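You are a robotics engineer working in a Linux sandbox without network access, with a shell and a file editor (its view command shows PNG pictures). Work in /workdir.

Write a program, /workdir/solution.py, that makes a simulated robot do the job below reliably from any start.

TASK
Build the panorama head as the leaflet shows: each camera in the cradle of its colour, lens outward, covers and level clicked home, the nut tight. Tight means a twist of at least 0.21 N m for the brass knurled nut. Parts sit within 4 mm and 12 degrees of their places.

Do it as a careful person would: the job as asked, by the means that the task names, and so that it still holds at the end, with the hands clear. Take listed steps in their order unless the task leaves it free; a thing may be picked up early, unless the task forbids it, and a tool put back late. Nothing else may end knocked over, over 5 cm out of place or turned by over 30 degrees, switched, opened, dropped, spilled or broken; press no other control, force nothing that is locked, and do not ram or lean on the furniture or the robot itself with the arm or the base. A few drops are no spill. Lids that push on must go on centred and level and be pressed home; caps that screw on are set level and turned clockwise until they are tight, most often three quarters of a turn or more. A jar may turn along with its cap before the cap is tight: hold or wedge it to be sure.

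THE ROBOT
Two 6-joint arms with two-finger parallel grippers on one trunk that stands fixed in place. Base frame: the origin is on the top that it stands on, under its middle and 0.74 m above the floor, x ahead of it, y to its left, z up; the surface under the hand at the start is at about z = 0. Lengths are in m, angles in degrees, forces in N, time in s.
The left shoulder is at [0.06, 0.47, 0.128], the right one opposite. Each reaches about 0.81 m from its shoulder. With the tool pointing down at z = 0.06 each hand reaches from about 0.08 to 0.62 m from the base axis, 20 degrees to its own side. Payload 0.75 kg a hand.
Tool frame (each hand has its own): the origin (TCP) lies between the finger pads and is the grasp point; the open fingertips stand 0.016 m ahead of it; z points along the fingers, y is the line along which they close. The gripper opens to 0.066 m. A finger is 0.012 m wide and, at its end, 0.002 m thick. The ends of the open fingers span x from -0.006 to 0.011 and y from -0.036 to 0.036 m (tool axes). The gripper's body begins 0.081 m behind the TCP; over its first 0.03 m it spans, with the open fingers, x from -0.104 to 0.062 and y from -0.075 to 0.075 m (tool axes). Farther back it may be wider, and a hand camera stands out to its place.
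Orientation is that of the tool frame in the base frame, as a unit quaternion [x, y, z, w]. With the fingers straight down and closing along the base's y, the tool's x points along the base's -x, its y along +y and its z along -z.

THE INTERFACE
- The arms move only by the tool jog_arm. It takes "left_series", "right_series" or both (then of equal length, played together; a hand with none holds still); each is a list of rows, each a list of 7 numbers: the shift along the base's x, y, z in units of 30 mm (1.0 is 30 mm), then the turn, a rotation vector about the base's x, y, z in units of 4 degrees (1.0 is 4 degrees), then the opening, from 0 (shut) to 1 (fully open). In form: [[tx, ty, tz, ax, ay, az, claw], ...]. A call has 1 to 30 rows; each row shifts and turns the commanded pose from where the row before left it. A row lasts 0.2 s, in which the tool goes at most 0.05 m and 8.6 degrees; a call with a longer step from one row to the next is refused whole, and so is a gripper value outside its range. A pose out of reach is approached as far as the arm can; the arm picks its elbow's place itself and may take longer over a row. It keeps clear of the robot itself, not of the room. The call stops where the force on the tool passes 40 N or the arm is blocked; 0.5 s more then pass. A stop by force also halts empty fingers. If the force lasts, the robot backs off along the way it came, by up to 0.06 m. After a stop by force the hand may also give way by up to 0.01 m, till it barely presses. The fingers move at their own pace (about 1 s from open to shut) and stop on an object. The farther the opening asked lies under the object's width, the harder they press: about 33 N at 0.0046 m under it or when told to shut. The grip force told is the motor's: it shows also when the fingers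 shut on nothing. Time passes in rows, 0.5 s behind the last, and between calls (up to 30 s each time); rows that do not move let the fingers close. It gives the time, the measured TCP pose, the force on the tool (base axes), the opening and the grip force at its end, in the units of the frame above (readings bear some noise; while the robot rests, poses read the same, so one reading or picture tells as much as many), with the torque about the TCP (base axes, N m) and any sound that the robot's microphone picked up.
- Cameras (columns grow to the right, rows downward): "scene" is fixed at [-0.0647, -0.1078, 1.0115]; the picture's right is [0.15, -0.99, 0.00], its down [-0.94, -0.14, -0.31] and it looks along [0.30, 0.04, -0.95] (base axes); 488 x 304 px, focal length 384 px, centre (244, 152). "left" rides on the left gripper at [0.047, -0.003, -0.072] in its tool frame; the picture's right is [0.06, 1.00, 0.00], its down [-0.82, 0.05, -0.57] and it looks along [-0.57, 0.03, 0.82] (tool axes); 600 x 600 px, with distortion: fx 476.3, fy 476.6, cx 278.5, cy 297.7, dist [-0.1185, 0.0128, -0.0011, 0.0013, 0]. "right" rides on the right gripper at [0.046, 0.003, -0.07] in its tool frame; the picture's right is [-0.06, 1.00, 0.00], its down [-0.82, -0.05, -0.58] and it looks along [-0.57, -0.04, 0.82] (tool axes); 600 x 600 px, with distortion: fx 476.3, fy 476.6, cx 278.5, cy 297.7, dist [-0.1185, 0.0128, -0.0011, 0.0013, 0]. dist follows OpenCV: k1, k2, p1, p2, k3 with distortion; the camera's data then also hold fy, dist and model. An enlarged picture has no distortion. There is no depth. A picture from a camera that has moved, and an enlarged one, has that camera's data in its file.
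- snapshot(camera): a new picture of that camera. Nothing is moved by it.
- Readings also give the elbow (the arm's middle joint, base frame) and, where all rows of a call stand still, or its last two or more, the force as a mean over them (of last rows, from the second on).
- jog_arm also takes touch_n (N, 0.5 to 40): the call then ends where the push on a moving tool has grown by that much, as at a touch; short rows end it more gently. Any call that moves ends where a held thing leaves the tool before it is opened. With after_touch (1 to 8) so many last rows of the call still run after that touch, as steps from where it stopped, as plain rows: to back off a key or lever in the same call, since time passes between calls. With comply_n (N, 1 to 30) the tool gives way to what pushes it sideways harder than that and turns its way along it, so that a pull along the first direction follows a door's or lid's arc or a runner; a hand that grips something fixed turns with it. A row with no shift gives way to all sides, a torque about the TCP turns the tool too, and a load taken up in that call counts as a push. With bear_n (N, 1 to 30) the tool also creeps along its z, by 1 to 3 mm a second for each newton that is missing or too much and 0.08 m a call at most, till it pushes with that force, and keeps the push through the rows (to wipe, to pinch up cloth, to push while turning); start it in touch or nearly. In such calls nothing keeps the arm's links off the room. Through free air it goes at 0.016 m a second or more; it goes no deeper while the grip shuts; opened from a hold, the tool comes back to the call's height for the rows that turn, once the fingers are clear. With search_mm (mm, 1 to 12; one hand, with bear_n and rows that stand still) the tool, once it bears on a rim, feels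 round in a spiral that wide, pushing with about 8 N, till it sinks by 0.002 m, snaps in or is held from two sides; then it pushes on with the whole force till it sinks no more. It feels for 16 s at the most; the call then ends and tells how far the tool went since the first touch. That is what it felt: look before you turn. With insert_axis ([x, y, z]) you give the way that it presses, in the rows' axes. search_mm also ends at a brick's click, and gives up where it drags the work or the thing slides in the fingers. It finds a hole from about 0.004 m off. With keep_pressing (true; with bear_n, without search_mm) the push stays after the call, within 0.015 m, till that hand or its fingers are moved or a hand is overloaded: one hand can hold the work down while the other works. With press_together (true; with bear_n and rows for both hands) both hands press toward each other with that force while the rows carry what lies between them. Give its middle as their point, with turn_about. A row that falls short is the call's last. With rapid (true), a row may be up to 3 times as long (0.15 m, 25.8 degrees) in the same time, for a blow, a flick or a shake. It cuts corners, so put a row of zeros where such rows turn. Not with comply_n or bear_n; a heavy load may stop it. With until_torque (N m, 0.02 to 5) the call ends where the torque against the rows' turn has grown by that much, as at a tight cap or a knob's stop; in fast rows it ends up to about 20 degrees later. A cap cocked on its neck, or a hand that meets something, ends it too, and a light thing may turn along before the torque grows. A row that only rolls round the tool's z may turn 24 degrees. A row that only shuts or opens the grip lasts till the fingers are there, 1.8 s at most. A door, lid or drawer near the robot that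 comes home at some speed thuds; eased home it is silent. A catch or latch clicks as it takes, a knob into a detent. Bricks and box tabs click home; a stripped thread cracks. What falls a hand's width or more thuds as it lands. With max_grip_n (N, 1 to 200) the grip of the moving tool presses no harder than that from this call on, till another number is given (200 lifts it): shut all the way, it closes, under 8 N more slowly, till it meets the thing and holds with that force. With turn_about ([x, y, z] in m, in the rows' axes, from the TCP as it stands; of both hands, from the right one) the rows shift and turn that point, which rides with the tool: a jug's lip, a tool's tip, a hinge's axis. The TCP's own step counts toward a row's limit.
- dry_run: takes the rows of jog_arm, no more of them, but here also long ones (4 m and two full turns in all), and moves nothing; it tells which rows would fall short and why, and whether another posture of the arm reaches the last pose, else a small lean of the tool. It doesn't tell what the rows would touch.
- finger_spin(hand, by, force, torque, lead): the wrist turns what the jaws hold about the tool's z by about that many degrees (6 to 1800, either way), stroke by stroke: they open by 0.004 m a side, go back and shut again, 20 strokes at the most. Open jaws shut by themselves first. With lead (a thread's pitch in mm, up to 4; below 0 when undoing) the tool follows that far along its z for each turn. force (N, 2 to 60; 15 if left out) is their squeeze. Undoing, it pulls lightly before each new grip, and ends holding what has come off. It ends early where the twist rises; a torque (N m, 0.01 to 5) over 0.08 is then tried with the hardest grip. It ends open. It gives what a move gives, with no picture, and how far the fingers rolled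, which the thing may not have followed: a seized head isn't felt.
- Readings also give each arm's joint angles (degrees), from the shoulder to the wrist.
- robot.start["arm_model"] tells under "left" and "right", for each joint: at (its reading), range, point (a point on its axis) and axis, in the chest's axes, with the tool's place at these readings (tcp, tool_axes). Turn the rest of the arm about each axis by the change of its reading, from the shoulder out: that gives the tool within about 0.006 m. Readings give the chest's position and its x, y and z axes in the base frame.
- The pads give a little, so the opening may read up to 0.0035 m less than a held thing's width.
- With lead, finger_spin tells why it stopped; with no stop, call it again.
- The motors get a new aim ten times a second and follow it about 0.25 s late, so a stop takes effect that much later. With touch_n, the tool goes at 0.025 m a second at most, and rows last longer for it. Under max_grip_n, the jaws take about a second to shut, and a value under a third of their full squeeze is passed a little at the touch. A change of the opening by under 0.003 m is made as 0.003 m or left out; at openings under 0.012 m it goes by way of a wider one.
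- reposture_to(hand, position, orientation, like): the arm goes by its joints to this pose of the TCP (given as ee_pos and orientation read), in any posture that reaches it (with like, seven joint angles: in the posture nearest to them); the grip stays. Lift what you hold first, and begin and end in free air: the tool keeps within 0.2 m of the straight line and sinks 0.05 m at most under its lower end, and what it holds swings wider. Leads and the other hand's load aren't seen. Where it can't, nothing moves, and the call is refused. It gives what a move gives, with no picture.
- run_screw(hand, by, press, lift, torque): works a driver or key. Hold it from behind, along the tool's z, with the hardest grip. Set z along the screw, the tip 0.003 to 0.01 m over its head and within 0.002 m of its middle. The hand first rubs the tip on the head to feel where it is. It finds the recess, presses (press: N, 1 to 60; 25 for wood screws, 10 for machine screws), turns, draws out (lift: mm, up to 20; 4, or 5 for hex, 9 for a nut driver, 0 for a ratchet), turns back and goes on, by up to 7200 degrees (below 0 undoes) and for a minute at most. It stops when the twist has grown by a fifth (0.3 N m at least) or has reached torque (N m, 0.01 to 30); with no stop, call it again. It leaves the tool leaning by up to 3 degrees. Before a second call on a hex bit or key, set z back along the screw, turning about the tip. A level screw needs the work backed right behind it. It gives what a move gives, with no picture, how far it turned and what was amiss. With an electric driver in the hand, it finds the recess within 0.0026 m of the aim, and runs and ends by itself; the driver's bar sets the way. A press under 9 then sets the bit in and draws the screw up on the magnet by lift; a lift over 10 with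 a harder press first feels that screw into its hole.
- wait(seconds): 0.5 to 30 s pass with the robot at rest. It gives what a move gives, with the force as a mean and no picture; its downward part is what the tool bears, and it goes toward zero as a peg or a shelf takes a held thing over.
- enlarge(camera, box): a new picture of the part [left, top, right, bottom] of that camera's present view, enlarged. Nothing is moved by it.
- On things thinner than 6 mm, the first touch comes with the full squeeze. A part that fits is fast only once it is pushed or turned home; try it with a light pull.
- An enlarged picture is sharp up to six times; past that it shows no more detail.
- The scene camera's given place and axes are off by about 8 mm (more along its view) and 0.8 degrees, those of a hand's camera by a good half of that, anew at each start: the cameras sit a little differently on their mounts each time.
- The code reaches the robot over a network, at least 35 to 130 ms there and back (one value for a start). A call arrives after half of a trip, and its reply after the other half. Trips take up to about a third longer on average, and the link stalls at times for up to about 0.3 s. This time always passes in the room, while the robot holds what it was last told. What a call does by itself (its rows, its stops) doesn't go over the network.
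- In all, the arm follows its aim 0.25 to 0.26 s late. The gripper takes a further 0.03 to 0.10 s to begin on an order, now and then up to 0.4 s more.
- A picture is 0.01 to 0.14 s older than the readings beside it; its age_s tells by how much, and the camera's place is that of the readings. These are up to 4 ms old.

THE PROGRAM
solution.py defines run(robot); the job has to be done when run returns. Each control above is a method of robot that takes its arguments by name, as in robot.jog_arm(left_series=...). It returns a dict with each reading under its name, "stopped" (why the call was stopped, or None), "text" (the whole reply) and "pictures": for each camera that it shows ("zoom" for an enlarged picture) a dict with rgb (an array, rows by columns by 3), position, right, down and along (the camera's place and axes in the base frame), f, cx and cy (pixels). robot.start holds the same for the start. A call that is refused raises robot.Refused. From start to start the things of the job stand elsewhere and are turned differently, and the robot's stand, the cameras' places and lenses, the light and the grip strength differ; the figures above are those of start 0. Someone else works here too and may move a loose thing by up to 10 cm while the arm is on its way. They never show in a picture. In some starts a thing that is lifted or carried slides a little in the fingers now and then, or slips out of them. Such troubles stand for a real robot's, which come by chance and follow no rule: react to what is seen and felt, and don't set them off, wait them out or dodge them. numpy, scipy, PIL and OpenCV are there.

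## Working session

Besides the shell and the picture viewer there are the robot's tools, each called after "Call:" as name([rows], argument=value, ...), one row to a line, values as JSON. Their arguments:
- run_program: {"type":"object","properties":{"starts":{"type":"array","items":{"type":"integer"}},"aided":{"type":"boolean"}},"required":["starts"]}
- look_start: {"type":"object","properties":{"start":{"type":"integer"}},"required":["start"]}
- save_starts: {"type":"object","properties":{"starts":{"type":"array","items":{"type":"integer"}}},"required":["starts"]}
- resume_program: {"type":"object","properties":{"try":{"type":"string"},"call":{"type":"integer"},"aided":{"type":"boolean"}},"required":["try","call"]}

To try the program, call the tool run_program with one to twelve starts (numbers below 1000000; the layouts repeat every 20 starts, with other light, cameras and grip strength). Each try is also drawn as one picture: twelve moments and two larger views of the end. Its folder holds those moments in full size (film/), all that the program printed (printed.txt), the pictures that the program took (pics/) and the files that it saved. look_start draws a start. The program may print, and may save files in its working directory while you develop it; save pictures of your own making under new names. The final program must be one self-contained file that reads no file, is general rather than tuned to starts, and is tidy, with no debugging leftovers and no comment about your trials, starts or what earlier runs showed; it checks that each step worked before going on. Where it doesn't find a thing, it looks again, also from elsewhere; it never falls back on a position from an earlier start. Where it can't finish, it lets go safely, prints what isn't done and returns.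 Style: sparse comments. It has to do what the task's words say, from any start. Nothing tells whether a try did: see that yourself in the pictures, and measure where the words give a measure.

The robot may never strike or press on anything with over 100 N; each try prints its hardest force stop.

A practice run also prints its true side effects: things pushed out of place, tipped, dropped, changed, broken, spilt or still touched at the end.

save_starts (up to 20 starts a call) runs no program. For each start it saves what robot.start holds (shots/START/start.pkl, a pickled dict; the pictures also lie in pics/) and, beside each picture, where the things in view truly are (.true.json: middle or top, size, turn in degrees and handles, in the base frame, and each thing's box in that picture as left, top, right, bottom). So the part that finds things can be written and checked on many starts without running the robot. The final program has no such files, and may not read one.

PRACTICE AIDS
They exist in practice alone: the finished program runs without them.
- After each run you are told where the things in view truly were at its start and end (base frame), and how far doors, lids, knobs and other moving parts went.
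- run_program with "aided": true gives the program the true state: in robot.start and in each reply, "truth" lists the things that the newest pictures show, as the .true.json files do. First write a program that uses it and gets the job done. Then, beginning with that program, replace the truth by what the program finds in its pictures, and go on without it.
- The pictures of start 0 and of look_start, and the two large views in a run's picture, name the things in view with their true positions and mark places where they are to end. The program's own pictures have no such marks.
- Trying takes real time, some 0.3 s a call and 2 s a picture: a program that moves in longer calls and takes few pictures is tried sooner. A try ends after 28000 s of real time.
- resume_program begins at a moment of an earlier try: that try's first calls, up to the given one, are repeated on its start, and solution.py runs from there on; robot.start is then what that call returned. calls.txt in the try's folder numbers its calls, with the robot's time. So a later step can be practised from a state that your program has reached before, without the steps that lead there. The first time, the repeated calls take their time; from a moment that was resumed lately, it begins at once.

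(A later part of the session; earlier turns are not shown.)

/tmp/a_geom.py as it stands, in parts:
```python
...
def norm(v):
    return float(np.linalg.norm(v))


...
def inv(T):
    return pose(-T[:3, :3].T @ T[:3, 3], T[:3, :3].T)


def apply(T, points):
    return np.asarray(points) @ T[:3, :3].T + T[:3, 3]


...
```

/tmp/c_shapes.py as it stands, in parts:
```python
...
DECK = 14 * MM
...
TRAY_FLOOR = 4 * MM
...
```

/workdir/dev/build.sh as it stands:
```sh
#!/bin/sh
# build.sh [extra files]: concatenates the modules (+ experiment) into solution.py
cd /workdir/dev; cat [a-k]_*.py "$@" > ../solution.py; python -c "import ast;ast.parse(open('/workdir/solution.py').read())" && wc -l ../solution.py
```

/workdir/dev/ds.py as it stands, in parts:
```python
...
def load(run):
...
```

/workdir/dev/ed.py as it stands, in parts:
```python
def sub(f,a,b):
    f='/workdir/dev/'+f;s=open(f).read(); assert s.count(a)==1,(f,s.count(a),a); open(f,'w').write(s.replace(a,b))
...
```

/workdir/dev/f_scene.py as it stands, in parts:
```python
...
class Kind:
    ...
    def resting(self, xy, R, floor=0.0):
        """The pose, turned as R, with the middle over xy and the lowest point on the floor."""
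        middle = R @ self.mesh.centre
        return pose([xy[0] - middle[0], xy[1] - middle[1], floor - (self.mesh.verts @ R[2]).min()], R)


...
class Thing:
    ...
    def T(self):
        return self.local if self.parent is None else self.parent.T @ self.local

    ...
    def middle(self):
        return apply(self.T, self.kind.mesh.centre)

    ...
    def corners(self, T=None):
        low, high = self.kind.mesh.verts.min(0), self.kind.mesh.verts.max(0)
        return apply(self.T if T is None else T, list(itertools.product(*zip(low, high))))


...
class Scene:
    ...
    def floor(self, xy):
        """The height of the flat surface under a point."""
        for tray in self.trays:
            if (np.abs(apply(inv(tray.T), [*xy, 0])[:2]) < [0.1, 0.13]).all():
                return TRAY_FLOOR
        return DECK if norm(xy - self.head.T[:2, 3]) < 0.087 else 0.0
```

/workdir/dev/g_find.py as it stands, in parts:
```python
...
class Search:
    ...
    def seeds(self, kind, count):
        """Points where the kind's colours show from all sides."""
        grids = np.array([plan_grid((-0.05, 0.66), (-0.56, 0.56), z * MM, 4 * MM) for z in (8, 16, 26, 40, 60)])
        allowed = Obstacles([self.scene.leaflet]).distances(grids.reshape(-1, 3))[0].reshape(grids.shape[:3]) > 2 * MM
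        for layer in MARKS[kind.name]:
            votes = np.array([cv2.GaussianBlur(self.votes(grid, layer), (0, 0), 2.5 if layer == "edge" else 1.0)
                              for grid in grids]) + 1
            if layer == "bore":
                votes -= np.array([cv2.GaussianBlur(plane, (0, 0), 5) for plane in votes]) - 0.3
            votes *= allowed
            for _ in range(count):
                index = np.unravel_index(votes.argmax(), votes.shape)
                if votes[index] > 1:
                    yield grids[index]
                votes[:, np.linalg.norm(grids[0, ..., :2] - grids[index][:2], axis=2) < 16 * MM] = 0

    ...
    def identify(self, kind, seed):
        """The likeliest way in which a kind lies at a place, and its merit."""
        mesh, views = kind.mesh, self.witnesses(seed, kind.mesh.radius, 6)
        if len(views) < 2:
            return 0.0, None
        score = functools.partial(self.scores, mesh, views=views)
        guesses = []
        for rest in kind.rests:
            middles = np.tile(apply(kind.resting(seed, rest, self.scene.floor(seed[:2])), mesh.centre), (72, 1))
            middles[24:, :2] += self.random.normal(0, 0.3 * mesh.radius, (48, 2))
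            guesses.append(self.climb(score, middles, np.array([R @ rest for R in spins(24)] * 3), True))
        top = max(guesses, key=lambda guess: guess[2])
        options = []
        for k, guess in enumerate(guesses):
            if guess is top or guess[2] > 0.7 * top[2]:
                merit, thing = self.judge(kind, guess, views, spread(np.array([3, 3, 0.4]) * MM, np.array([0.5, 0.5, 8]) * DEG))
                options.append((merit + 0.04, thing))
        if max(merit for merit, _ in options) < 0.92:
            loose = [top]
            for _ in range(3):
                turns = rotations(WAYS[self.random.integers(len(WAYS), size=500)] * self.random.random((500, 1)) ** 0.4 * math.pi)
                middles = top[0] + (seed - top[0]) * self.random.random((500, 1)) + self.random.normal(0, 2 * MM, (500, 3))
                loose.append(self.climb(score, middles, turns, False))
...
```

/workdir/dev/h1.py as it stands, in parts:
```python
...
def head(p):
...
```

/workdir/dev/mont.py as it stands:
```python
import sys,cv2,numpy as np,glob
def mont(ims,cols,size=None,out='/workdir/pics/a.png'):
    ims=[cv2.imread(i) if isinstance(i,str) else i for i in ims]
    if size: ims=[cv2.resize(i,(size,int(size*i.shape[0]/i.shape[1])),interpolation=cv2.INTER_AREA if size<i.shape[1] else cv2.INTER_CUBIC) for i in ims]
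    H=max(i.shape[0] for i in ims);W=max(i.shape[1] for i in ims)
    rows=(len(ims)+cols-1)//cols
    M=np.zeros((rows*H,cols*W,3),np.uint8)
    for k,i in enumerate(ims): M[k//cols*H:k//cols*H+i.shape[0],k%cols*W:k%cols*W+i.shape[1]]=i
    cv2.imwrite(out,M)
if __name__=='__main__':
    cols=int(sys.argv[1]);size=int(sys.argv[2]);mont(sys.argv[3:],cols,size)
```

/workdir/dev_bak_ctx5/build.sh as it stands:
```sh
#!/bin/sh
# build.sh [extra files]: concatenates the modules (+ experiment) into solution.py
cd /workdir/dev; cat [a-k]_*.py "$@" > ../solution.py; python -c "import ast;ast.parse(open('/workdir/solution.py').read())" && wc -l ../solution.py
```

```bash
cd /workdir/dev && cat f_scene.py
```

```text
# ------------------------------------------------------------------- scene

PAD, PAD_END = np.array([[3.5, 0, 11], [3.5, 0, 13]]) * MM
SPARE = 4  # from this cost on, a pinch will do to move a thing but not to fit it
UP, OVER = np.eye(3), rx(math.pi)
SLOPE = 60 * DEG


def solid(centre, size, radius=0.0, R=None):
    """A box with rounded upright edges, given in mm."""
    return pose(np.array(centre) * MM, R), np.array(size) * MM / 2, radius * MM


def easel(foot, yaw=0.0, width=0.9, height=0.5):
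    """The leaflet's board as a solid, from the middle of its lower edge."""
    at = pose([*foot, 0], rz(yaw) @ ry(-SLOPE)) @ pose([height / 2, 0, -0.05])
    return at, np.array([height / 2, width / 2, 0.05]), 0.0


def spins(count):
    return [rz(2 * math.pi * k / count) for k in range(count)]


@dataclass(eq=False)
class Kind:
    """A sort of part. Pinches are (point in mm, closing axis, width in mm, cost), rests are ways to lie,
    and twins are turns about its middle after which it looks much the same."""
    name: str
    mesh: Mesh
    solids: list
    symmetry: list
    pinches: list
    rests: list
    twins: list
    pad: tuple = tuple(PAD)

    def __post_init__(self):
        self.round = len(self.symmetry) > 8
        grasps = []
        for point, axis, width, cost in self.pinches:
            point, spare = np.array(point) * MM, cost >= SPARE
            inward = self.mesh.centre - point
            for angle, flip in itertools.product(np.arange(-180, 180, 15 if spare else 7.5) * DEG, (1, -1)):
                z = rot(axis * angle) @ (-EZ if abs(axis[2]) < 0.5 else EX)
                R = np.array([np.cross(axis * flip, z), axis * flip, z]).T
                if not spare or z @ inward > -4 * MM:
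                    grasps.append((pose(point - R @ (PAD_END if spare else self.pad), R), width * MM, cost))
        self.grasps, self.widths, self.costs = map(np.array, zip(*grasps)) if grasps else ((), (), ())

    def resting(self, xy, R, floor=0.0):
        """The pose, turned as R, with the middle over xy and the lowest point on the floor."""
        middle = R @ self.mesh.centre
        return pose([xy[0] - middle[0], xy[1] - middle[1], floor - (self.mesh.verts @ R[2]).min()], R)


def edge_pinches(size, radius):
    """Spare pinches round the edges and at the middle of each face of a box that stands on the origin."""
    reach = np.array(size) / 2 - [3 + radius / 2, 3 + radius / 2, 3]
    return [(place * reach + [0, 0, size[2] / 2], UP[k], size[k], SPARE + np.abs(place).sum() / 2)
            for place in np.array(list(itertools.product((-1, 0, 1), repeat=3))) for k in range(3) if not place[k]]


def barrel_pinches(diameter, length, heights):
    """Spare pinches across an upright cylinder, and from end to end."""
    return [((0, 0, z), EX, diameter, SPARE) for z in heights] + [((diameter / 4, 0, length / 2), EZ, length, SPARE + 1)]


def camera_kind(colour):
    pinches = [((0, 0, 34), EX, 58, 0), ((0, 0, 24), EX, 58, 1)]
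    pinches += [((x, 0, z), EY, 26, 2.5) for x in (-21, 21) for z in (30, 37)]
    return Kind(colour + " camera", CAMERAS[colour], [solid((0, 0, 22), (58, 26, 44), 4), solid((0, -16, 29), (23, 6, 23))],
                spins(1), pinches + edge_pinches((58, 26, 44), 4),
                [UP, rx(-90 * DEG), rx(72 * DEG), ry(90 * DEG), ry(-90 * DEG), OVER], [OVER, ry(math.pi), rz(math.pi)])


KINDS = {kind.name: kind for kind in [camera_kind(colour) for colour in COLOURS] + [
    Kind("cell", CELL, [solid((0, 0, 17), (32, 11, 34), 2)], spins(2),
         [((0, 0, 32), EX, 32, 0), ((0, 0, 33), EX, 32, 1), ((0, 0, 31.5), EY, 11, 1.5)]
         + [((0, y, z), EX, 32, 1.2) for y in (-3, 3) for z in (20, 30, 32)] + edge_pinches((32, 11, 34), 1),
         [UP, rx(90 * DEG), ry(90 * DEG), OVER], [OVER]),
    Kind("cover", COVER, [solid((0, 0, 6.5), (42, 21, 13), 3)], spins(2),
         [((0, 0, z), axis, width, cost + extra) for z, cost in ((8.5, 0), (10.5, 0.6), (6.5, 1))
          for axis, width, extra in ((EX, 42, 0), (EY, 21, 0.5))] + edge_pinches((42, 21, 13), 3),
         [UP, rx(90 * DEG), ry(90 * DEG)], [OVER]),
    Kind("clamp", CLAMP, [solid((0, 0, 9), (30, 30, 18), 15)]
         + [solid(R @ [38, 0, 3], (50, 22, 6), 4, R) for R in map(rz, np.radians([30, 150, 270]))], spins(3),
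         [((0, 0, z), rz(a * DEG) @ EX, 30, cost + abs(a) / 4) for a in (0, -8, 8) for z, cost in ((13.5, 0), (15.5, 0.8))]
         + [(rz(30 * DEG) @ [reach, 0, 3], rz(30 * DEG) @ EY, 22, SPARE + 1) for reach in (35, 53)], [UP, OVER], []),
    Kind("nut", NUT, [solid((0, 0, 10), (30, 30, 12), 15)], spins(24),
         [((0, 0, 11), EX, 30, 0), ((0, 0, 13), EX, 30, 0.8)] + barrel_pinches(30, 16, (7, 10, 13)),
         [UP, OVER, rx(90 * DEG)], [OVER], (0.3 * MM, 0, PAD[2])),
    Kind("level", LEVEL, [solid((0, 0, 11), (22, 22, 22), 11)], spins(24),
         [((0, 0, 16), EX, 22, 0), ((0, 0, 18), EX, 22, 0.8), ((0, 0, 11), EX, 22, 1)] + barrel_pinches(22, 22, (5, 11, 17)),
         [UP, rx(90 * DEG), OVER], [OVER]),
    Kind("tube", TUBE, [solid((0, 0, 29), (28, 28, 58), 14)], spins(24),
         [((0, 0, 46), EX, 28, 0), ((0, 0, 34), EX, 28, 1)] + barrel_pinches(28, 58, (29, 53)), [UP, rx(90 * DEG)], [OVER])]}
HEAD_KIND = Kind("head", HEAD, [solid((0, 0, 7), (174, 174, 14), 87), solid((0, 0, 52), (15, 15, 105), 7.5),
                                (SOCKET @ pose([0, 0, 3.5 * MM]), np.array([15.5, 15.5, 3.5]) * MM, 6 * MM)]
                 + [(at @ pose([0, 0, 6.5 * MM]), np.array([33.5, 17.5, 6.5]) * MM, 3 * MM) for at in CRADLES.values()],
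                 spins(1), [], [UP], [])
TRAY_SOLIDS = ([solid((0, 0, 2), (208, 268, 4))] + [solid((x, 0, 4.5), (5, 268, 9)) for x in (-102, 102)]
               + [solid((0, y, 4.5), (208, 5, 9)) for y in (-132, 132)])
HOLDER_SOLIDS = [(at @ pose([0, 0, 5 * MM]), np.array([24.3, 13.9, 5]) * MM, 2 * MM) for at in HOLDERS]
TRAY_KINDS = [Kind(name, TRAYS[name], TRAY_SOLIDS + extra, spins(1), [], [UP], [])
              for name, extra in (("camera tray", HOLDER_SOLIDS), ("parts tray", []))]


@dataclass(eq=False)
class Thing:
    """A thing's pose, in the room or, with a parent, on the head or in a hand."""
    kind: Kind
    local: np.ndarray
    parent: object = None
    lead: float = 0.0

    @property
    def T(self):
        return self.local if self.parent is None else self.parent.T @ self.local

    @property
    def middle(self):
        return apply(self.T, self.kind.mesh.centre)

    def put(self, T, parent=None):
        self.parent, self.local = parent, T if parent is None else inv(parent.T) @ T

    def twin(self, R):
        """The local pose after a turn about the middle."""
        return self.local @ pose(self.kind.mesh.centre, R) @ pose(-self.kind.mesh.centre)

    def solids(self, T=None):
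        T = self.T if T is None else T
        return [(T @ at, half, radius) for at, half, radius in self.kind.solids]

    def corners(self, T=None):
        low, high = self.kind.mesh.verts.min(0), self.kind.mesh.verts.max(0)
        return apply(self.T if T is None else T, list(itertools.product(*zip(low, high))))


class Obstacles:
    def __init__(self, solids):
        at, self.half, self.radius = map(np.array, zip(*solids))
        self.centre, self.axes = at[:, :3, 3], at[:, :3, :3]

    def distances(self, points, rows=slice(None)):
        d = np.abs((points - self.centre[rows, None]) @ self.axes[rows]) - self.half[rows, None]
        radius = self.radius[rows, None]
        x, y, z = d[..., 0] + radius, d[..., 1] + radius, d[..., 2]
        flat = np.hypot(np.maximum(x, 0), np.maximum(y, 0)) + np.minimum(np.maximum(x, y), 0) - radius
        return np.hypot(np.maximum(flat, 0), np.maximum(z, 0)) + np.minimum(np.maximum(flat, z), 0)

    def clearance(self, points, padding=0.0):
        """The least distance of the points from the solids and the table."""
        middle = (points.min(0) + points.max(0)) / 2
        near = self.distances(middle[None])[:, 0] < np.linalg.norm(points - middle, axis=1).max() + 0.03
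        return float((np.vstack([self.distances(points, near), points[None, :, 2]]) - padding).min())


def outline(corners, spacing):
    corners = np.array(corners, float)
    return np.vstack([np.linspace(a, b, int(norm(b - a) / spacing) + 2)[:-1]
                      for a, b in zip(corners, np.roll(corners, -1, 0))])


def gripper_points():
    """Points on the shut +y finger and on the hand's body, each with the room it needs."""
    _, base, tip = np.array(finger_mesh(), float)
    finger = np.vstack([outline(tip + (base - tip) * t, 3 + 9 * t) for t in (0, .05, .11, .18, .27, .38, .5, .64, .8, 1)]
                       + [outline(base + [0, 0, dz], 12) for dz in (-12, -24)])
    body = np.vstack([outline([(x0, -y, z), (x1, -y, z), (x1, y, z), (x0, y, z)], 12) for x0, x1, y, z in (
        (-24, 24, 75, -81), (-8, 8, 60, -81), (-30, 30, 75, -105), (40, 62, 12, -76), (24, 64, 12, -95),
        (-95, -60, 30, -104), (-78, -30, 12, -108), (-106, -50, 32, -125), (-104, 35, 32, -150), (-35, 35, 40, -200))])
    return finger * MM, np.clip(0.06 * (16 - finger[:, 2]), 0, 4) * MM, body * MM


FINGER_POINTS, FINGER_PADDING, BODY_POINTS = gripper_points()


def hand_points(opening, body=True):
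    finger = FINGER_POINTS + [0, opening / 2, 0]
    points = [finger, finger * [1, -1, 1]] + [BODY_POINTS] * body
    return np.vstack(points), np.r_[FINGER_PADDING, FINGER_PADDING, [6 * MM] * len(BODY_POINTS) * body]


def hollowness(points, grey):
    """How many pixels speak for a cover's hollow, which is shaded unlike its lip, less those against it."""
    x, y, z = np.abs(points.T) / MM
    under = (z < 0.05) & (x < 15)
    hollow, lip = grey[under & (y < 4.8)] + 3, grey[under & (np.abs(y - 8.2) < 1)] + 3
    if min(len(hollow), len(lip)) < 15:
        return 0.0
    contrast = np.abs(np.log(np.percentile(hollow, [25, 70]) / np.percentile(lip, 40))).max()
    return 0.5 * len(hollow) * np.clip((contrast - 0.28) / 0.16, -1, 1)


class Scene:
    """What is known of the things on the table."""

    def __init__(self, arms):
        self.arms, self.head, self.things, self.trays = arms, None, [], []
        self.leaflet, self.mirages = easel([0.55, 0]), []
        self.fixtures = [solid((0, 0, 500), (120, 120, 1000), 60)]
        self.walls = [solid((0, y, 0), (2000, 200, 2000)) for y in (-740, 740)] + [solid((780, 0, 0), (200, 2000, 2000))]
        self.fixtures += [solid((*arm.shoulder[:2] / MM, 80), (170, 170, 160), 85) for arm in arms]

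    def standing(self, without=()):
        return [thing for thing in [self.head] + self.trays + self.things
                if thing is not None and thing not in without and thing.parent not in self.arms]

    def obstacles(self, without=()):
        things = [part for thing in self.standing(without) for part in thing.solids()]
        return Obstacles(self.fixtures + [self.leaflet] + self.walls + things)

    def bodies(self, view, without=(), around=None):
        """Meshes and their poses in the camera's frame; with around, only those that may overlap that ball."""
        eye = inv(view.at)
        bodies = [(thing.kind.mesh, eye @ thing.T) for thing in [self.head] + self.trays + self.things
                  if thing is not None and thing not in without and thing.parent in (None, self.head, view.arm)]
        bodies += [(mesh, eye @ view.tool @ pose([0, side * view.opening / 2, 0])) for side, mesh in FINGERS.items()]
        if around is None:
            return bodies
        centre, radius = apply(eye, around[0]), around[1]

        def overlaps(mesh, T):
            other = apply(T, mesh.centre)
            apart = math.acos(np.clip(unit(other) @ unit(centre), -1, 1))
            return apart < math.asin(min(1, mesh.radius / norm(other))) + math.asin(min(1, radius / norm(centre)))
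        return [body for body in bodies if overlaps(*body)]

    def fit(self, view, thing, doubt, wide=4 * MM, start=None):
        """Fits a thing, and what is mounted on it, to a picture. Returns its pose in the room and the fit."""
        mounted = [other for other in self.things if other.parent is thing]
        members = [(thing.kind.mesh, np.eye(4))] + [(other.kind.mesh, other.local) for other in mounted]
        eye, middle = inv(view.at), apply(thing.T if start is None else start, thing.kind.mesh.centre)
        frame = turned_by(eye)
        scale = view.f / max(0.05, apply(eye, middle)[2])
        last = max(3.0, 0.8 * MM * scale * bool(mounted))
        reaches = [max(last, min(48.0, wide * scale))]
        while reaches[-1] > last + 1:
            reaches.append(max(last, reaches[-1] / 2))
        fit = fit_pose(view, members, eye @ thing.T, frame @ np.linalg.inv(doubt) @ frame.T,
                       self.bodies(view, mounted + [thing], (middle, thing.kind.mesh.radius + wide)), reaches + [last],
                       600 if thing.kind.mesh.radius > 0.08 else 220, None if start is None else eye @ start)
        T = view.at @ fit.T
        if thing.kind.round:
            T = T @ pose(R=rz(-rotvec(inv(thing.T) @ T)[2]))
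        return T, fit

    def fuse(self, views, thing, doubt, wide):
        """Fits a thing to several pictures in turn; returns the share of its outline that they show."""
        for view in views:
            T, fit = self.fit(view, thing, doubt, wide)
            if fit.found > 0.45:
                thing.put(T, thing.parent)
                frame = turned_by(view.at)
                doubt = np.linalg.inv(np.linalg.inv(doubt) + frame @ fit.information @ frame.T / 2)
        fits = [self.fit(view, thing, spread(0.4 * MM, 0.3 * DEG), 0)[1] for view in views]
        return sum(fit.found * fit.points for fit in fits) / (sum(fit.points for fit in fits) + 5)

    def colouring(self, views, thing):
        """How much colour the pictures show where the thing, as it lies, is coloured, for each of its pixels."""
        mesh, total, count = thing.kind.mesh, 0.0, 1
        for view in views:
            T = inv(view.at) @ thing.T
            corners = view.project(apply(T, mesh.verts))
            uv = np.dstack(np.meshgrid(*np.linspace(corners.min(0), corners.max(0), 56).T))
            others = self.bodies(view, [thing], (thing.middle, mesh.radius))
            rays = view.rays(uv.reshape(-1, 2))
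            depth, paints, body = Backdrop([(mesh, T)] + others).cast(rays)
            own = (body == 0) & view.inside(uv).ravel()
            if own.sum() > 100:
                rgb, paints = view.sample(uv).reshape(-1, 3)[own], paints[own]
                paint = PAINTS[mesh.labels.min()]
                logs, chroma = np.log(rgb + 10), np.array(CHROMA.get(paint, (1, 0)))
                colour = np.clip((logs[:, ::2] - logs[:, 1:2]) @ chroma / (chroma @ chroma), 0, 1.1) - 0.55
                shade = rgb.max(1) / np.percentile(rgb.max(1), 85)
                bore, black = paints == PAINT["bore"], paints == PAINT["black"]
                total += 0.5 * np.clip(3 - 5 * shade[bore], -1, 1).sum()
                if paint in CHROMA:
                    total += colour[(paints < len(CHROMA)) | bore].sum() + 0.8 * np.clip(2 - 5 * shade[black], -1, 1).sum()
                if mesh is COVER:
                    total += hollowness(apply(inv(T), rays[own] * depth[own, None]), rgb.mean(1))
                count += own.sum()
        return total / count

    def untwin(self, views, thing, doubt, wide, margin):
        """Like fuse, but also tries the poses that look much the same. These have to beat the lead won so far."""
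        options = []
        for k, local in enumerate([thing.twin(R) for R in [UP] + thing.kind.twins]):
            thing.local = local
            found = self.fuse(views, thing, doubt, wide)
            merit = found + 8 * self.colouring(views, thing) - 0.15 * (tilt_of(thing.T) > 150 * DEG)
            options.append((merit + (k == 0) * (thing.lead + margin), found, thing.local))
        note("twins", thing.kind.name, "lead %.2f" % (thing.lead + margin), *["%.2f/%.2f" % option[:2] for option in options])
        options.sort(key=lambda option: -option[0])
        merit, found, thing.local = options[0]
        thing.lead = max(0.0, merit - options[min(1, len(options) - 1)][0] - margin)
        return found

    def floor(self, xy):
        """The height of the flat surface under a point."""
        for tray in self.trays:
            if (np.abs(apply(inv(tray.T), [*xy, 0])[:2]) < [0.1, 0.13]).all():
                return TRAY_FLOOR
        return DECK if norm(xy - self.head.T[:2, 3]) < 0.087 else 0.0
```

```bash
cd /workdir/dev && cat h_plan.py q13.py; cat x_common.py
```

```text
# ---------------------------------------------------------------- planning

CRUISE = 0.13
HOVER = 12 * MM


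def posture_cost(q):
    """How far joint angles are from comfortable ones; infinite outside their range."""
    d = np.degrees(q)
    elbow_out = -norm(UPPER_ARM) * np.sin(q[..., 1] + 11 * DEG) * np.abs(np.sin(q[..., 0]))
    cost = ((np.maximum(48 - d[..., 2], 0) / 12) ** 2 + (np.maximum(d[..., 4] - 106, 0) / 8) ** 2
            + (np.maximum(40 - d[..., 4], 0) / 12) ** 2 + (d[..., 3] / 90) ** 2 + (d[..., 5] / 165) ** 6
            + (np.maximum(elbow_out - 0.06, 0) / 0.025) ** 2)
    return np.where(((q > JOINT_LOW) & (q < JOINT_HIGH)).all(-1), cost, np.inf)


def raised(arm, q, points, height):
    """The joint angles that bring the points of the tool above a height: by the shoulder as far as that
    keeps the elbow clear of a wall behind it, then by the elbow."""
    q, limit = q.copy(), min(q[1], -24 * DEG)
    for _ in range(12):
        heights = apply(arm.model.tool(q), points)[:, 2]
        if heights.min() > height - 1 * MM:
            break
        slopes = arm.jacobian(q, points[heights.argmin()])[2]
        way = np.eye(6)[1] if q[1] > limit else np.array([0, 0, 1, 0, -math.cos(q[3]) * (q[4] < 100 * DEG), 0])
        q -= way * min((height - heights.min()) / max(-slopes @ way, 0.1), 15 * DEG)
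        q[1] = max(q[1], limit)
    return q


class Stances:
    """The cost of each grasp of a thing at one pose, for one arm. Collisions are checked on demand.

    With entry, the thing is set down from that far above; without, it is picked up."""

    def __init__(self, arm, thing, T, obstacles, entry=None, symmetry=None, grasps=None, upright=25 * DEG):
        self.arm, self.thing, self.obstacles, self.entry = arm, thing, obstacles, entry
        self.least = 1 * MM if grasps is None else -3 * MM
        kind = thing.kind
        self.poses = np.array([T @ pose(R=R) for R in symmetry or kind.symmetry])
        self.widths = kind.widths if grasps is None else np.full(len(grasps), arm.opening + 1.5 * MM)
        self.tools = self.poses[:, None] @ (kind.grasps if grasps is None else grasps)
        lean = np.arccos(np.clip(-self.tools[..., 2, 2], -1, 1))
        self.cost = np.where(lean < 64 * DEG, (lean / upright) ** 2 + (self.tools[..., 2, 1] / 0.3) ** 2, np.inf)
        some = np.isfinite(self.cost)
        angles = [arm.model.rough_joints(T) for T in self.course(self.tools[some])]
        self.cost[some] += np.max([posture_cost(q) for q in angles], 0)
        self.cost[some] += np.where(np.ptp(angles, axis=0)[:, 5] < math.pi, 0, np.inf)
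        self.openings = {}

    def course(self, tool):
        """The tool at the thing, and at the ends of its straight ways in and out."""
        above, back = tool.copy(), tool.copy()
        if self.entry is not None:
            above[..., 2, 3] += self.entry + 4 * MM
            return [tool, above]
        above[..., 2, 3] += 20 * MM
        back[..., :3, 3] -= tool[..., :3, 2] * 40 * MM
        return [tool, above, back]

    def checked(self, grasp):
        """Whether the best way to take that grasp has been checked before; if not, it is now."""
        index = (int(self.cost[:, grasp].argmin()), grasp)
        if index in self.openings:
            return True
        self.openings[index], penalty = self.check(index)
        self.cost[index] += penalty
        return False

    def check(self, index):
        arm, (tool, *ends), width = self.arm, self.course(self.tools[index]), self.widths[index[1]]
        angles = [arm.solve(T) for T in [tool] + ends]
        if any(q is None for q in angles):
            return width, np.inf
        shut = hand_points(width, body=False)
        room = self.obstacles.clearance(apply(tool, shut[0]), shut[1])
        own = Obstacles(self.thing.solids(self.poses[index[0]]))
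        beside = np.argsort(own.distances(apply(tool, PAD)[None])[:, 0])[1:]
        room = own.distances(apply(tool, shut[0]), beside).min(initial=room)
        way = [tool] + [nudged(tool, gap(tool, end) * t) for end in ends for t in (0.25, 0.6, 1)]
        for q in angles[1:]:
            high = raised(arm, q, shut[0][::12], CRUISE)
            way += [arm.model.tool(q + (high - q) * t) for t in (0.3, 0.65, 1)]
        best = (width, np.inf)
        for spare, extra in ((14 * MM, 0), (8 * MM, 0.5)) if self.entry is None else ((8 * MM, 0),):
            opening = min(OPENING, width + spare)
            points, padding = hand_points(opening)
            least = room
            for T in way:
                if least > self.least:
                    least = min(least, self.obstacles.clearance(apply(T, points), padding))
            penalty = extra + (max(4.5 * MM - least, 0) / (2 * MM)) ** 2 if least > self.least else np.inf
            if penalty < best[1]:
                best = (opening, penalty)
            if penalty < 0.5:
                break
        eye = (ends[-1] @ arm.model.mount)[:3, 3]
        sight = np.linspace(eye, apply(tool, PAD), 12)[:8]
        return best[0], best[1] + (max(25 * MM - self.obstacles.clearance(sight), 0) / (12 * MM)) ** 2

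    def choice(self, grasp):
        """The thing's pose, the tool's pose and the opening for the best way to take a grasp."""
        index = (int(self.cost[:, grasp].argmin()), grasp)
        return self.poses[index[0]], self.tools[index], self.openings[index]


def best_grasp(stances, costs=0.0, limit=np.inf):
    """The grasp that suits all stances best, and its cost."""
    while True:
        total = costs + sum(s.cost.min(0) for s in stances)
        grasp = int(total.argmin())
        if not total[grasp] < limit:
            return None, np.inf
        if all(s.checked(grasp) for s in stances):
            return grasp, float(total[grasp])


@dataclass
class Leg:
    """One carry: an arm, its stances for picking, a grasp, and whether it ends at the goal or at a stopover."""
    cost: float
    arm: Arm = None
    pick: Stances = None
    grasp: int = None
    direct: bool = False
    stopover: np.ndarray = None


def free_spots(obstacles, kind):
    """Up to three clear places on the table, near where both arms reach."""
    spots = plan_grid((0.14, 0.45), (-0.39, 0.4), 6 * MM, 0.03).reshape(-1, 3)
    spots = spots[obstacles.distances(spots).min(0) > kind.mesh.radius + 22 * MM, :2]
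    chosen = []
    for xy in sorted(spots, key=lambda xy: norm((xy - [0.2, 0]) * [1, 1.5])):
        if len(chosen) < 3 and all(norm(xy - other) > 0.07 for other in chosen):
            chosen.append(xy)
    return chosen


def plan_carry(scene, thing, step, shunned):
    """The first leg of the best way to bring a thing to its seat: at once, by way of an upright stopover or,
    failing these, with any grasp that helps to right it."""
    kind, arms, obstacles = thing.kind, scene.arms, scene.obstacles([thing])
    picks = [Stances(arm, thing, thing.T, obstacles, upright=35 * DEG) for arm in arms]
    for pick, (arm, tool) in itertools.product(picks, shunned):
        if arm is pick.arm and norm(tool[:3, 3] - thing.middle) < 0.05:
            pick.cost += 3 * ((pick.tools[..., :3, :3] * tool[:3, :3]).sum((-1, -2)) > 2.8)
    places = [Stances(arm, thing, step.goal_for(arm), obstacles, step.entry, upright=step.upright) for arm in arms]
    best, firm = Leg(np.inf), np.where(kind.costs < SPARE, kind.costs, np.inf)
    for pick, place in zip(picks, places):
        grasp, cost = best_grasp([pick, place], firm, best.cost)
        if grasp is not None:
            best = Leg(cost, pick.arm, pick, grasp, True)
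    detour = 5.0
    if best.cost < detour + 2:
        return best
    for xy, heading in itertools.product(free_spots(obstacles, kind), spins(1 if kind.round else 12)):
        stop = kind.resting(xy, heading)
        second = min(best_grasp([Stances(place.arm, thing, stop, obstacles, upright=35 * DEG), place], firm, best.cost - detour)[1]
                     for place in places)
        for pick in picks if second + detour < best.cost else ():
            down = Stances(pick.arm, thing, stop, obstacles, 5 * MM, upright=35 * DEG)
            grasp, first = best_grasp([pick, down], kind.costs, best.cost - detour - second)
            if grasp is not None:
                best = Leg(first + second + detour, pick.arm, pick, grasp, False, stop)
    for pick in () if best.arm else picks:
        grasp, cost = best_grasp([pick], kind.costs + 30 + np.arccos(-kind.grasps[:, 2, 2].clip(-1, 1)) / (8 * DEG), best.cost)
        if grasp is not None:
            best = Leg(cost, pick.arm, pick, grasp)
    return best


def plan_landing(scene, thing, goal, entry, upright):
    """The cost and the best of the equal poses in which a thing, as it is held, can reach a goal."""
    options = Stances(thing.parent, thing, goal, scene.obstacles(), entry, grasps=inv(thing.local)[None], upright=upright)
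    grasp, cost = best_grasp([options])
    return cost, None if grasp is None else options.choice(0)[0]


def plan_stop(scene, thing):
    """Where a held thing can be let go: as nearly upright as the hand can bring it, and steady if that can be."""
    kind = thing.kind
    turns = [(0, heading @ rest) for rest in kind.rests for heading in spins(12)]
    turns += [(4, pointing(heading * DEG, lean * DEG) @ thing.local[:3, :3])
              for heading in range(0, 360, 30) for lean in range(-60, 61, 10)]
    points, padding = hand_points(thing.parent.opening + 9 * MM)
    options = []
    for xy, (unsteady, R) in itertools.product(free_spots(scene.obstacles(), kind), turns):
        stop = kind.resting(xy, R)
        drop = max(0.0, 1 * MM - (apply(stop @ inv(thing.local), points)[:, 2] - padding).min())
        options.append((unsteady + tilt_of(stop) / (8 * DEG) + drop / (3 * MM), shifted(stop, drop * EZ)))
    best = (np.inf, None)
    for extra, stop in sorted(options, key=lambda option: option[0]):
        if extra < best[0]:
            cost, stop = plan_landing(scene, thing, stop, 5 * MM, 35 * DEG)
            best = min(best, (cost + extra, stop), key=lambda option: option[0])
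    return best[1]
from off import *
# q13.py RUN checkpoint stepindex view-range kind : offline search + plan
run,call,k,a,b=sys.argv[1],*map(int,sys.argv[2:6])
job,L=offline(run,call);sc=job.scene;step=job.steps[k]
views=[view_of(l,job.arms[l['arm']=='right']) for l in L['log'][a:b+1]]
import lib
lib.note=lambda w,*a,**k: print(w,*[np.round(x,2) if not isinstance(x,str) and x is not None else x for x in a]) if w=='candidate' and not k.get('quiet') else None
s=Search(sc,views)
for t in [t for t in sc.things if t.parent is None and t.kind is step.kind]: sc.things.remove(t)
s.hide_all();print(s.find(step.kind,job.missing()[step.kind]-sum(0 for _ in()),0.6))
for t in sc.things:
    if t.parent is None and t.kind is step.kind:
        t0=time.time();leg=plan_carry(sc,t,step,[]);print(t.middle/MM,tilt_of(t.T)/DEG,'cost %.1f'%leg.cost,leg.arm and (leg.arm.name,leg.direct,leg.stopover is not None,t.kind.widths[leg.grasp],t.kind.costs[leg.grasp]),'%.1fs'%(time.time()-t0))


import pickle, time, os, sys, traceback
np.set_printoptions(precision=1, suppress=True, linewidth=200)
LOG, CALLS, CTX, POINTS = [], [], {}, {}
def keep(view, **k):
    LOG.append(dict(jpg=cv2.imencode('.jpg', np.clip(view.rgb[..., ::-1], 0, 255).astype(np.uint8), [1, 93])[1], f=view.f, c=view.c, at=view.at, q=view.q, tool=view.tool, opening=view.opening, arm=view.arm.name, call=ncall(), **k))
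def ncall(): return len(CALLS) + CTX.get('first', 0)
def dump(**k):
    pickle.dump(dict(log=LOG, calls=CALLS, first=CTX.get('first', 0), **k), open('log.pkl', 'wb'))
class Recorder:
    def __init__(self, robot): self._r = robot; self.start = robot.start; self.Refused = robot.Refused; self.truth = robot.start.get('truth')
    def __getattr__(self, name):
        def call(**k):
            try: r = getattr(self._r, name)(**k)
            except self.Refused as e: CALLS.append((name, k, dict(refused=str(e)))); raise
            self.truth = r.get('truth') or self.truth; CTX['time'] = r.get('time', CTX.get('time', 0))
            CALLS.append((name, k, {a: b for a, b in r.items() if a not in ('pictures',)}))
            h = [l for l in r.get('text', '').split('\n') if 'heard' in l]
            if h or r.get('stopped'): note('  ~', *h, r.get('stopped'))
            return r
        return call
def said(arm):
    return [l for l in arm.text.split('\n') if not l.startswith(('left', 'right', 'chest', 'time', 'stops so'))]
def fmt(x):
    if isinstance(x, np.ndarray) and x.shape == (6,): return str(x / [MM, MM, MM, DEG, DEG, DEG])
    if isinstance(x, float): return '%.1f' % (x / MM) + 'mm' if abs(x) < 0.11 else '%.2f' % x
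    return str(x)
def note(what, *a, quiet=False, views=None, checkpoint=False, trouble=None):
    if quiet or 'job' not in CTX or 'notes' not in CTX: return
    job = CTX['job']
    if checkpoint and job.scene.head is not None: save_point(job)
    if a and isinstance(a[0], Thing):
        thing, T, fit, view = a; T0 = thing.T
        if not isinstance(fit, Fit): T, T0, fit = T0, T, Fit(None, None, None, fit, 0)
        keep(view, what=what, kind=thing.kind.name, T=T, T0=T0, found=fit.found, scene=[(t.kind.name, T0 if t is thing else t.T) for t in job.scene.standing() + [t for t in job.scene.things if t.parent is view.arm]])
        s = '#%d %s found %.2f/%d %s' % (len(LOG) - 1, thing.kind.name, fit.found, fit.points, fmt(gap(T0, T)))
    else: s = ' '.join(map(fmt, a))
    for v in views or []:
        if not hasattr(v, 'kept'): keep(v); v.kept = len(LOG) - 1
    if views: s += ' #%d..%d' % (views[0].kept, views[-1].kept)
    if trouble is not None: s += repr(trouble) + ('' if isinstance(trouble, Setback) else traceback.format_exc())
    if what == 'STEP': s += ' t=%d cpu=%d' % (CTX.get('time', 0), time.process_time())
    print('%4d %s %s' % (ncall(), what, s), file=CTX['notes'], flush=True)
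def save_point(job):
    sc = job.scene; owner = lambda t: None if t.parent is None else 'head' if t.parent is sc.head else job.arms.index(t.parent)
    POINTS[ncall()] = pickle.dumps(dict(
        arms=[(a.model.values, a.aim, a.bias, a.claw) for a in job.arms], head=sc.head.T, leaflet=sc.leaflet, unsure=job.unsure,
        trays=[(TRAY_KINDS.index(t.kind), t.local) for t in sc.trays], things=[(t.kind.name, t.local, owner(t)) for t in sc.things],
        steps=[None if s.thing is None else sc.things.index(s.thing) for s in job.steps[1:]]))
    pickle.dump(dict(POINTS, start=CTX['start']), open('points.pkl', 'wb'))
def small_start(start):
    s = {k: v for k, v in start.items() if k != 'pictures'}
    s['pictures'] = {k: dict(v, rgb=v['rgb'][::2, ::2].copy()) for k, v in start['pictures'].items()}
    return s
def restore(robot, run, call):
    P = pickle.load(open('/workdir/runs/%s/points.pkl' % run, 'rb')); d = pickle.loads(P[call]); now = robot.start
    robot.start = CTX['start'] = P['start']; CTX['first'] = call; job = CTX['job'] = Job(robot); sc = job.scene
    for a, (a.model.values, a.aim, a.bias, a.claw) in zip(job.arms, d['arms']): a.take(now); a.adrift = False
    sc.head = job.steps[0].thing = Thing(HEAD_KIND, d['head']); sc.leaflet = d['leaflet']; sc.trays = [Thing(TRAY_KINDS[k], T) for k, T in d['trays']]
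    sc.things = [Thing(KINDS[n], T, None if o is None else sc.head if o == 'head' else job.arms[o]) for n, T, o in d['things']]; job.unsure = d['unsure']
    for s, k in zip(job.steps[1:], d['steps']): s.thing = None if k is None else sc.things[k]
    return job
def hook(job): pass
RESUME = None
def run(robot):
    robot = Recorder(robot); CTX['notes'] = open('notes.txt', 'w')
    global print
    import builtins; print = lambda *a, **k: builtins.print(*a, **k) if 'file' in k or not str(a[0]).startswith('Setback') else None
    if RESUME: job = restore(robot, *RESUME)
    else: job = CTX['job'] = Job(robot); CTX['start'] = small_start(robot.start)
    hook(job)
    try:
        job.work(); job.leave()
        undone = [step.name for step in job.steps if step.thing is None] + ["tightening the nut"] * (not job.tight)
        print("Not done: " + ", ".join(undone) if undone else "The panorama head is built."); note('END', *undone)
    finally: dump(values=[a.model.values for a in job.arms])
```

```bash
cd /workdir/dev && cat ed.py && grep -n "floor(" [a-k]_*.py && cat > _a.py <<'EOF'
from ed import *
sub('f_scene.py', '''    def floor(self, xy):
        """The height of the flat surface under a point."""
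        for tray in self.trays:
            if (np.abs(apply(inv(tray.T), [*xy, 0])[:2]) < [0.1, 0.13]).all():
                return TRAY_FLOOR
        return DECK if norm(xy - self.head.T[:2, 3]) < 0.087 else 0.0''',
'''    def floors(self, xy):
        """The heights of the flat surfaces that a thing at a point may lie on."""
        for tray in self.trays:
            if (np.abs(apply(inv(tray.T), [*xy, 0])[:2]) < [0.1, 0.13]).all():
                return [TRAY_FLOOR]
        if norm(xy - self.head.T[:2, 3]) > 0.087:
            return [0.0]
        tops = [thing.corners()[:, 2].max() for thing in self.things
                if thing.parent is self.head and norm(xy - thing.middle[:2]) < 0.045]
        return [DECK] + sorted(tops)[-1:]''')
sub('g_find.py', '''        for rest in kind.rests:
            middles = np.tile(apply(kind.resting(seed, rest, self.scene.floor(seed[:2])), mesh.centre), (72, 1))''',
'''        for rest, floor in itertools.product(kind.rests, self.scene.floors(seed[:2])):
            middles = np.tile(apply(kind.resting(seed, rest, floor), mesh.centre), (72, 1))''')
sub('g_find.py', 'for z in (8, 16, 26, 40, 60)]', 'for z in (8, 16, 26, 40, 60, 76)]')
sub('g_find.py', '''        for k, guess in enumerate(guesses):
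''', '''        for guess in guesses:
''')
EOF
python _a.py; grep -n "STEP the clamp" ../runs/033_start29/notes.txt | head -5; python -c "
import pickle;print(sorted(k for k in pickle.load(open('/workdir/runs/033_start29/points.pkl','rb')) if k!='start')[-6:])"
```

```text
def sub(f,a,b):
    f='/workdir/dev/'+f;s=open(f).read(); assert s.count(a)==1,(f,s.count(a),a); open(f,'w').write(s.replace(a,b))
def cut(f,a,b,new):
    "replace from the start of a up to the start of b (None: end)"
    f='/workdir/dev/'+f;s=open(f).read(); assert s.count(a)==1,(f,s.count(a),a); i=s.index(a); j=len(s) if b is None else s.index(b,i); open(f,'w').write(s[:i]+new+s[j:])
f_scene.py:302:    def floor(self, xy):
g_find.py:309:            middles = np.tile(apply(kind.resting(seed, rest, self.scene.floor(seed[:2])), mesh.centre), (72, 1))
529: 689 STEP the clamp 1 t=1399 cpu=109
539: 699 STEP the clamp 2 t=1421 cpu=109
576: 737 STEP the clamp 3 t=1529 cpu=140
602: 762 STEP the clamp 4 t=1608 cpu=164
647: 824 STEP the clamp 5 t=1769 cpu=201
[474, 491, 561, 610, 662, 689]
```

```bash
cd /workdir/dev && cat off.py lib.py | head -40; for r in "216 225" "226 229" "302 313" "314 325"; do echo "-- $r"; python q13.py 033_start29 689 12 $r 2>&1 | tail -8; done
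```

```text
from lib import *
exec(open('/workdir/dev/x_common.py').read())
import lib;lib.note=lambda *a,**k:None
class Dummy: pass
def offline(run,call):
    L=pickle.load(open(f'/workdir/runs/{run}/log.pkl','rb'));r=Dummy();r.start=L['calls'][call-1-L.get('first',0)][2]
    if 'left_ee_pos' not in r.start: r.start=[c[2] for c in L['calls'][:call] if 'left_ee_pos' in c[2]][-1]
    return restore(r,run,call),L
def view_of(l,arm=None):
    v=View.__new__(View);v.rgb=cv2.imdecode(l['jpg'],1)[...,::-1].astype(np.float32);v.f,v.c,v.at,v.q,v.tool,v.opening=(l[k] for k in('f','c','at','q','tool','opening'))
    v.size=np.array(v.rgb.shape[1::-1]);v.light=float(np.percentile(v.rgb[::6,::6].mean(2),80));v.arm=arm;return v
ALL=dict(KINDS,head=HEAD_KIND,**{k.name:k for k in TRAY_KINDS})
def fingers(v): return [(m,inv(v.at)@v.tool@pose([0,s*v.opening/2,0])) for s,m in FINGERS.items()]
def rundir(n): return sorted(glob.glob('/workdir/runs/%s*'%n))[0]
def scene_of(l):
    class A: pass
    sc=Scene([]);v=view_of(l,A());sc.arms=[v.arm];v.arm.T=v.tool;thing=None
    for n,T in l['scene']:
        t=Thing(ALL[n],T)
        if n=='head': sc.head=t
        elif 'tray' in n: sc.trays.append(t)
        else: sc.things.append(t)
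        if n==l['kind'] and np.allclose(T,l['T0']): thing=t
    return sc,v,thing
import sys,pickle,time,os,json,glob
sys.path.insert(0,'/workdir/dev')
from mont import mont
for f in ('a_geom','b_mesh','c_shapes','d_fit','e_arm','f_scene','g_find','h_plan','i_bench','j_job','dbg'):
    if os.path.exists(f'/workdir/dev/{f}.py'): exec(compile(open(f'/workdir/dev/{f}.py').read(),f,'exec'))
np.set_printoptions(precision=2,suppress=True,linewidth=170)
S={'left':np.array([0.06,0.47,0.128]),'right':np.array([0.06,-0.47,0.128])}
def show(ims,cols,size=None): mont([i[...,::-1] for i in ims],cols,size)
-- 216 225
candidate clamp 0.67 [362.2 -31.   80.3] 0.13
candidate clamp 0.67 [362.4 -31.1  80.5] 0.6
candidate clamp 0.69 [362.3 -30.9  80. ] 1.02
candidate clamp 0.68 [362.3 -30.9  80. ] 0.95
candidate clamp 0.66 [362.4 -31.1  80.5] 0.61
candidate clamp 0.7 [362.3 -30.9  80.3] 0.93
[]
[362.3 -30.9  80.3] 0.92931404190745 cost 1.1 ('right', True, False, np.float64(0.03), np.float64(0.8)) 0.1s
-- 226 229
candidate clamp 0.72 [362.5 -31.1  80.4] 0.79
[]
[362.5 -31.1  80.4] 0.7921064086334826 cost 1.1 ('right', True, False, np.float64(0.03), np.float64(0.8)) 0.1s
-- 302 313
candidate clamp 0.56 [362.1 -30.8  80.3] 1.07
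candidate clamp 0.59 [362.6 -30.9  80.3] 1.04
candidate clamp 0.64 [362.1 -30.8  80.3] 1.11
candidate clamp -0.3 [393.5 493.7   9. ] 0.0
candidate clamp 0.68 [362.3 -31.   80.2] 1.31
[]
[362.3 -31.   80.2] 1.311121831024795 cost 1.1 ('right', True, False, np.float64(0.03), np.float64(0.8)) 0.1s
-- 314 325
candidate clamp 0.57 [362.  -30.8  80.3] 0.81
candidate clamp 0.64 [362.3 -31.   80.3] 1.52
candidate clamp 0.67 [362.2 -31.1  80.3] 1.47
candidate clamp 0.66 [362.2 -31.1  80.3] 1.47
candidate clamp -0.22 [408.1 498.7   9. ] 0.0
[]
[362.3 -31.1  80.3] 1.4736386793669494 cost 1.1 ('right', True, False, np.float64(0.03), np.float64(0.8)) 0.1s
```

```bash
cd /workdir/dev && sh build.sh x_common.py
```

```text
2623 ../solution.py
```

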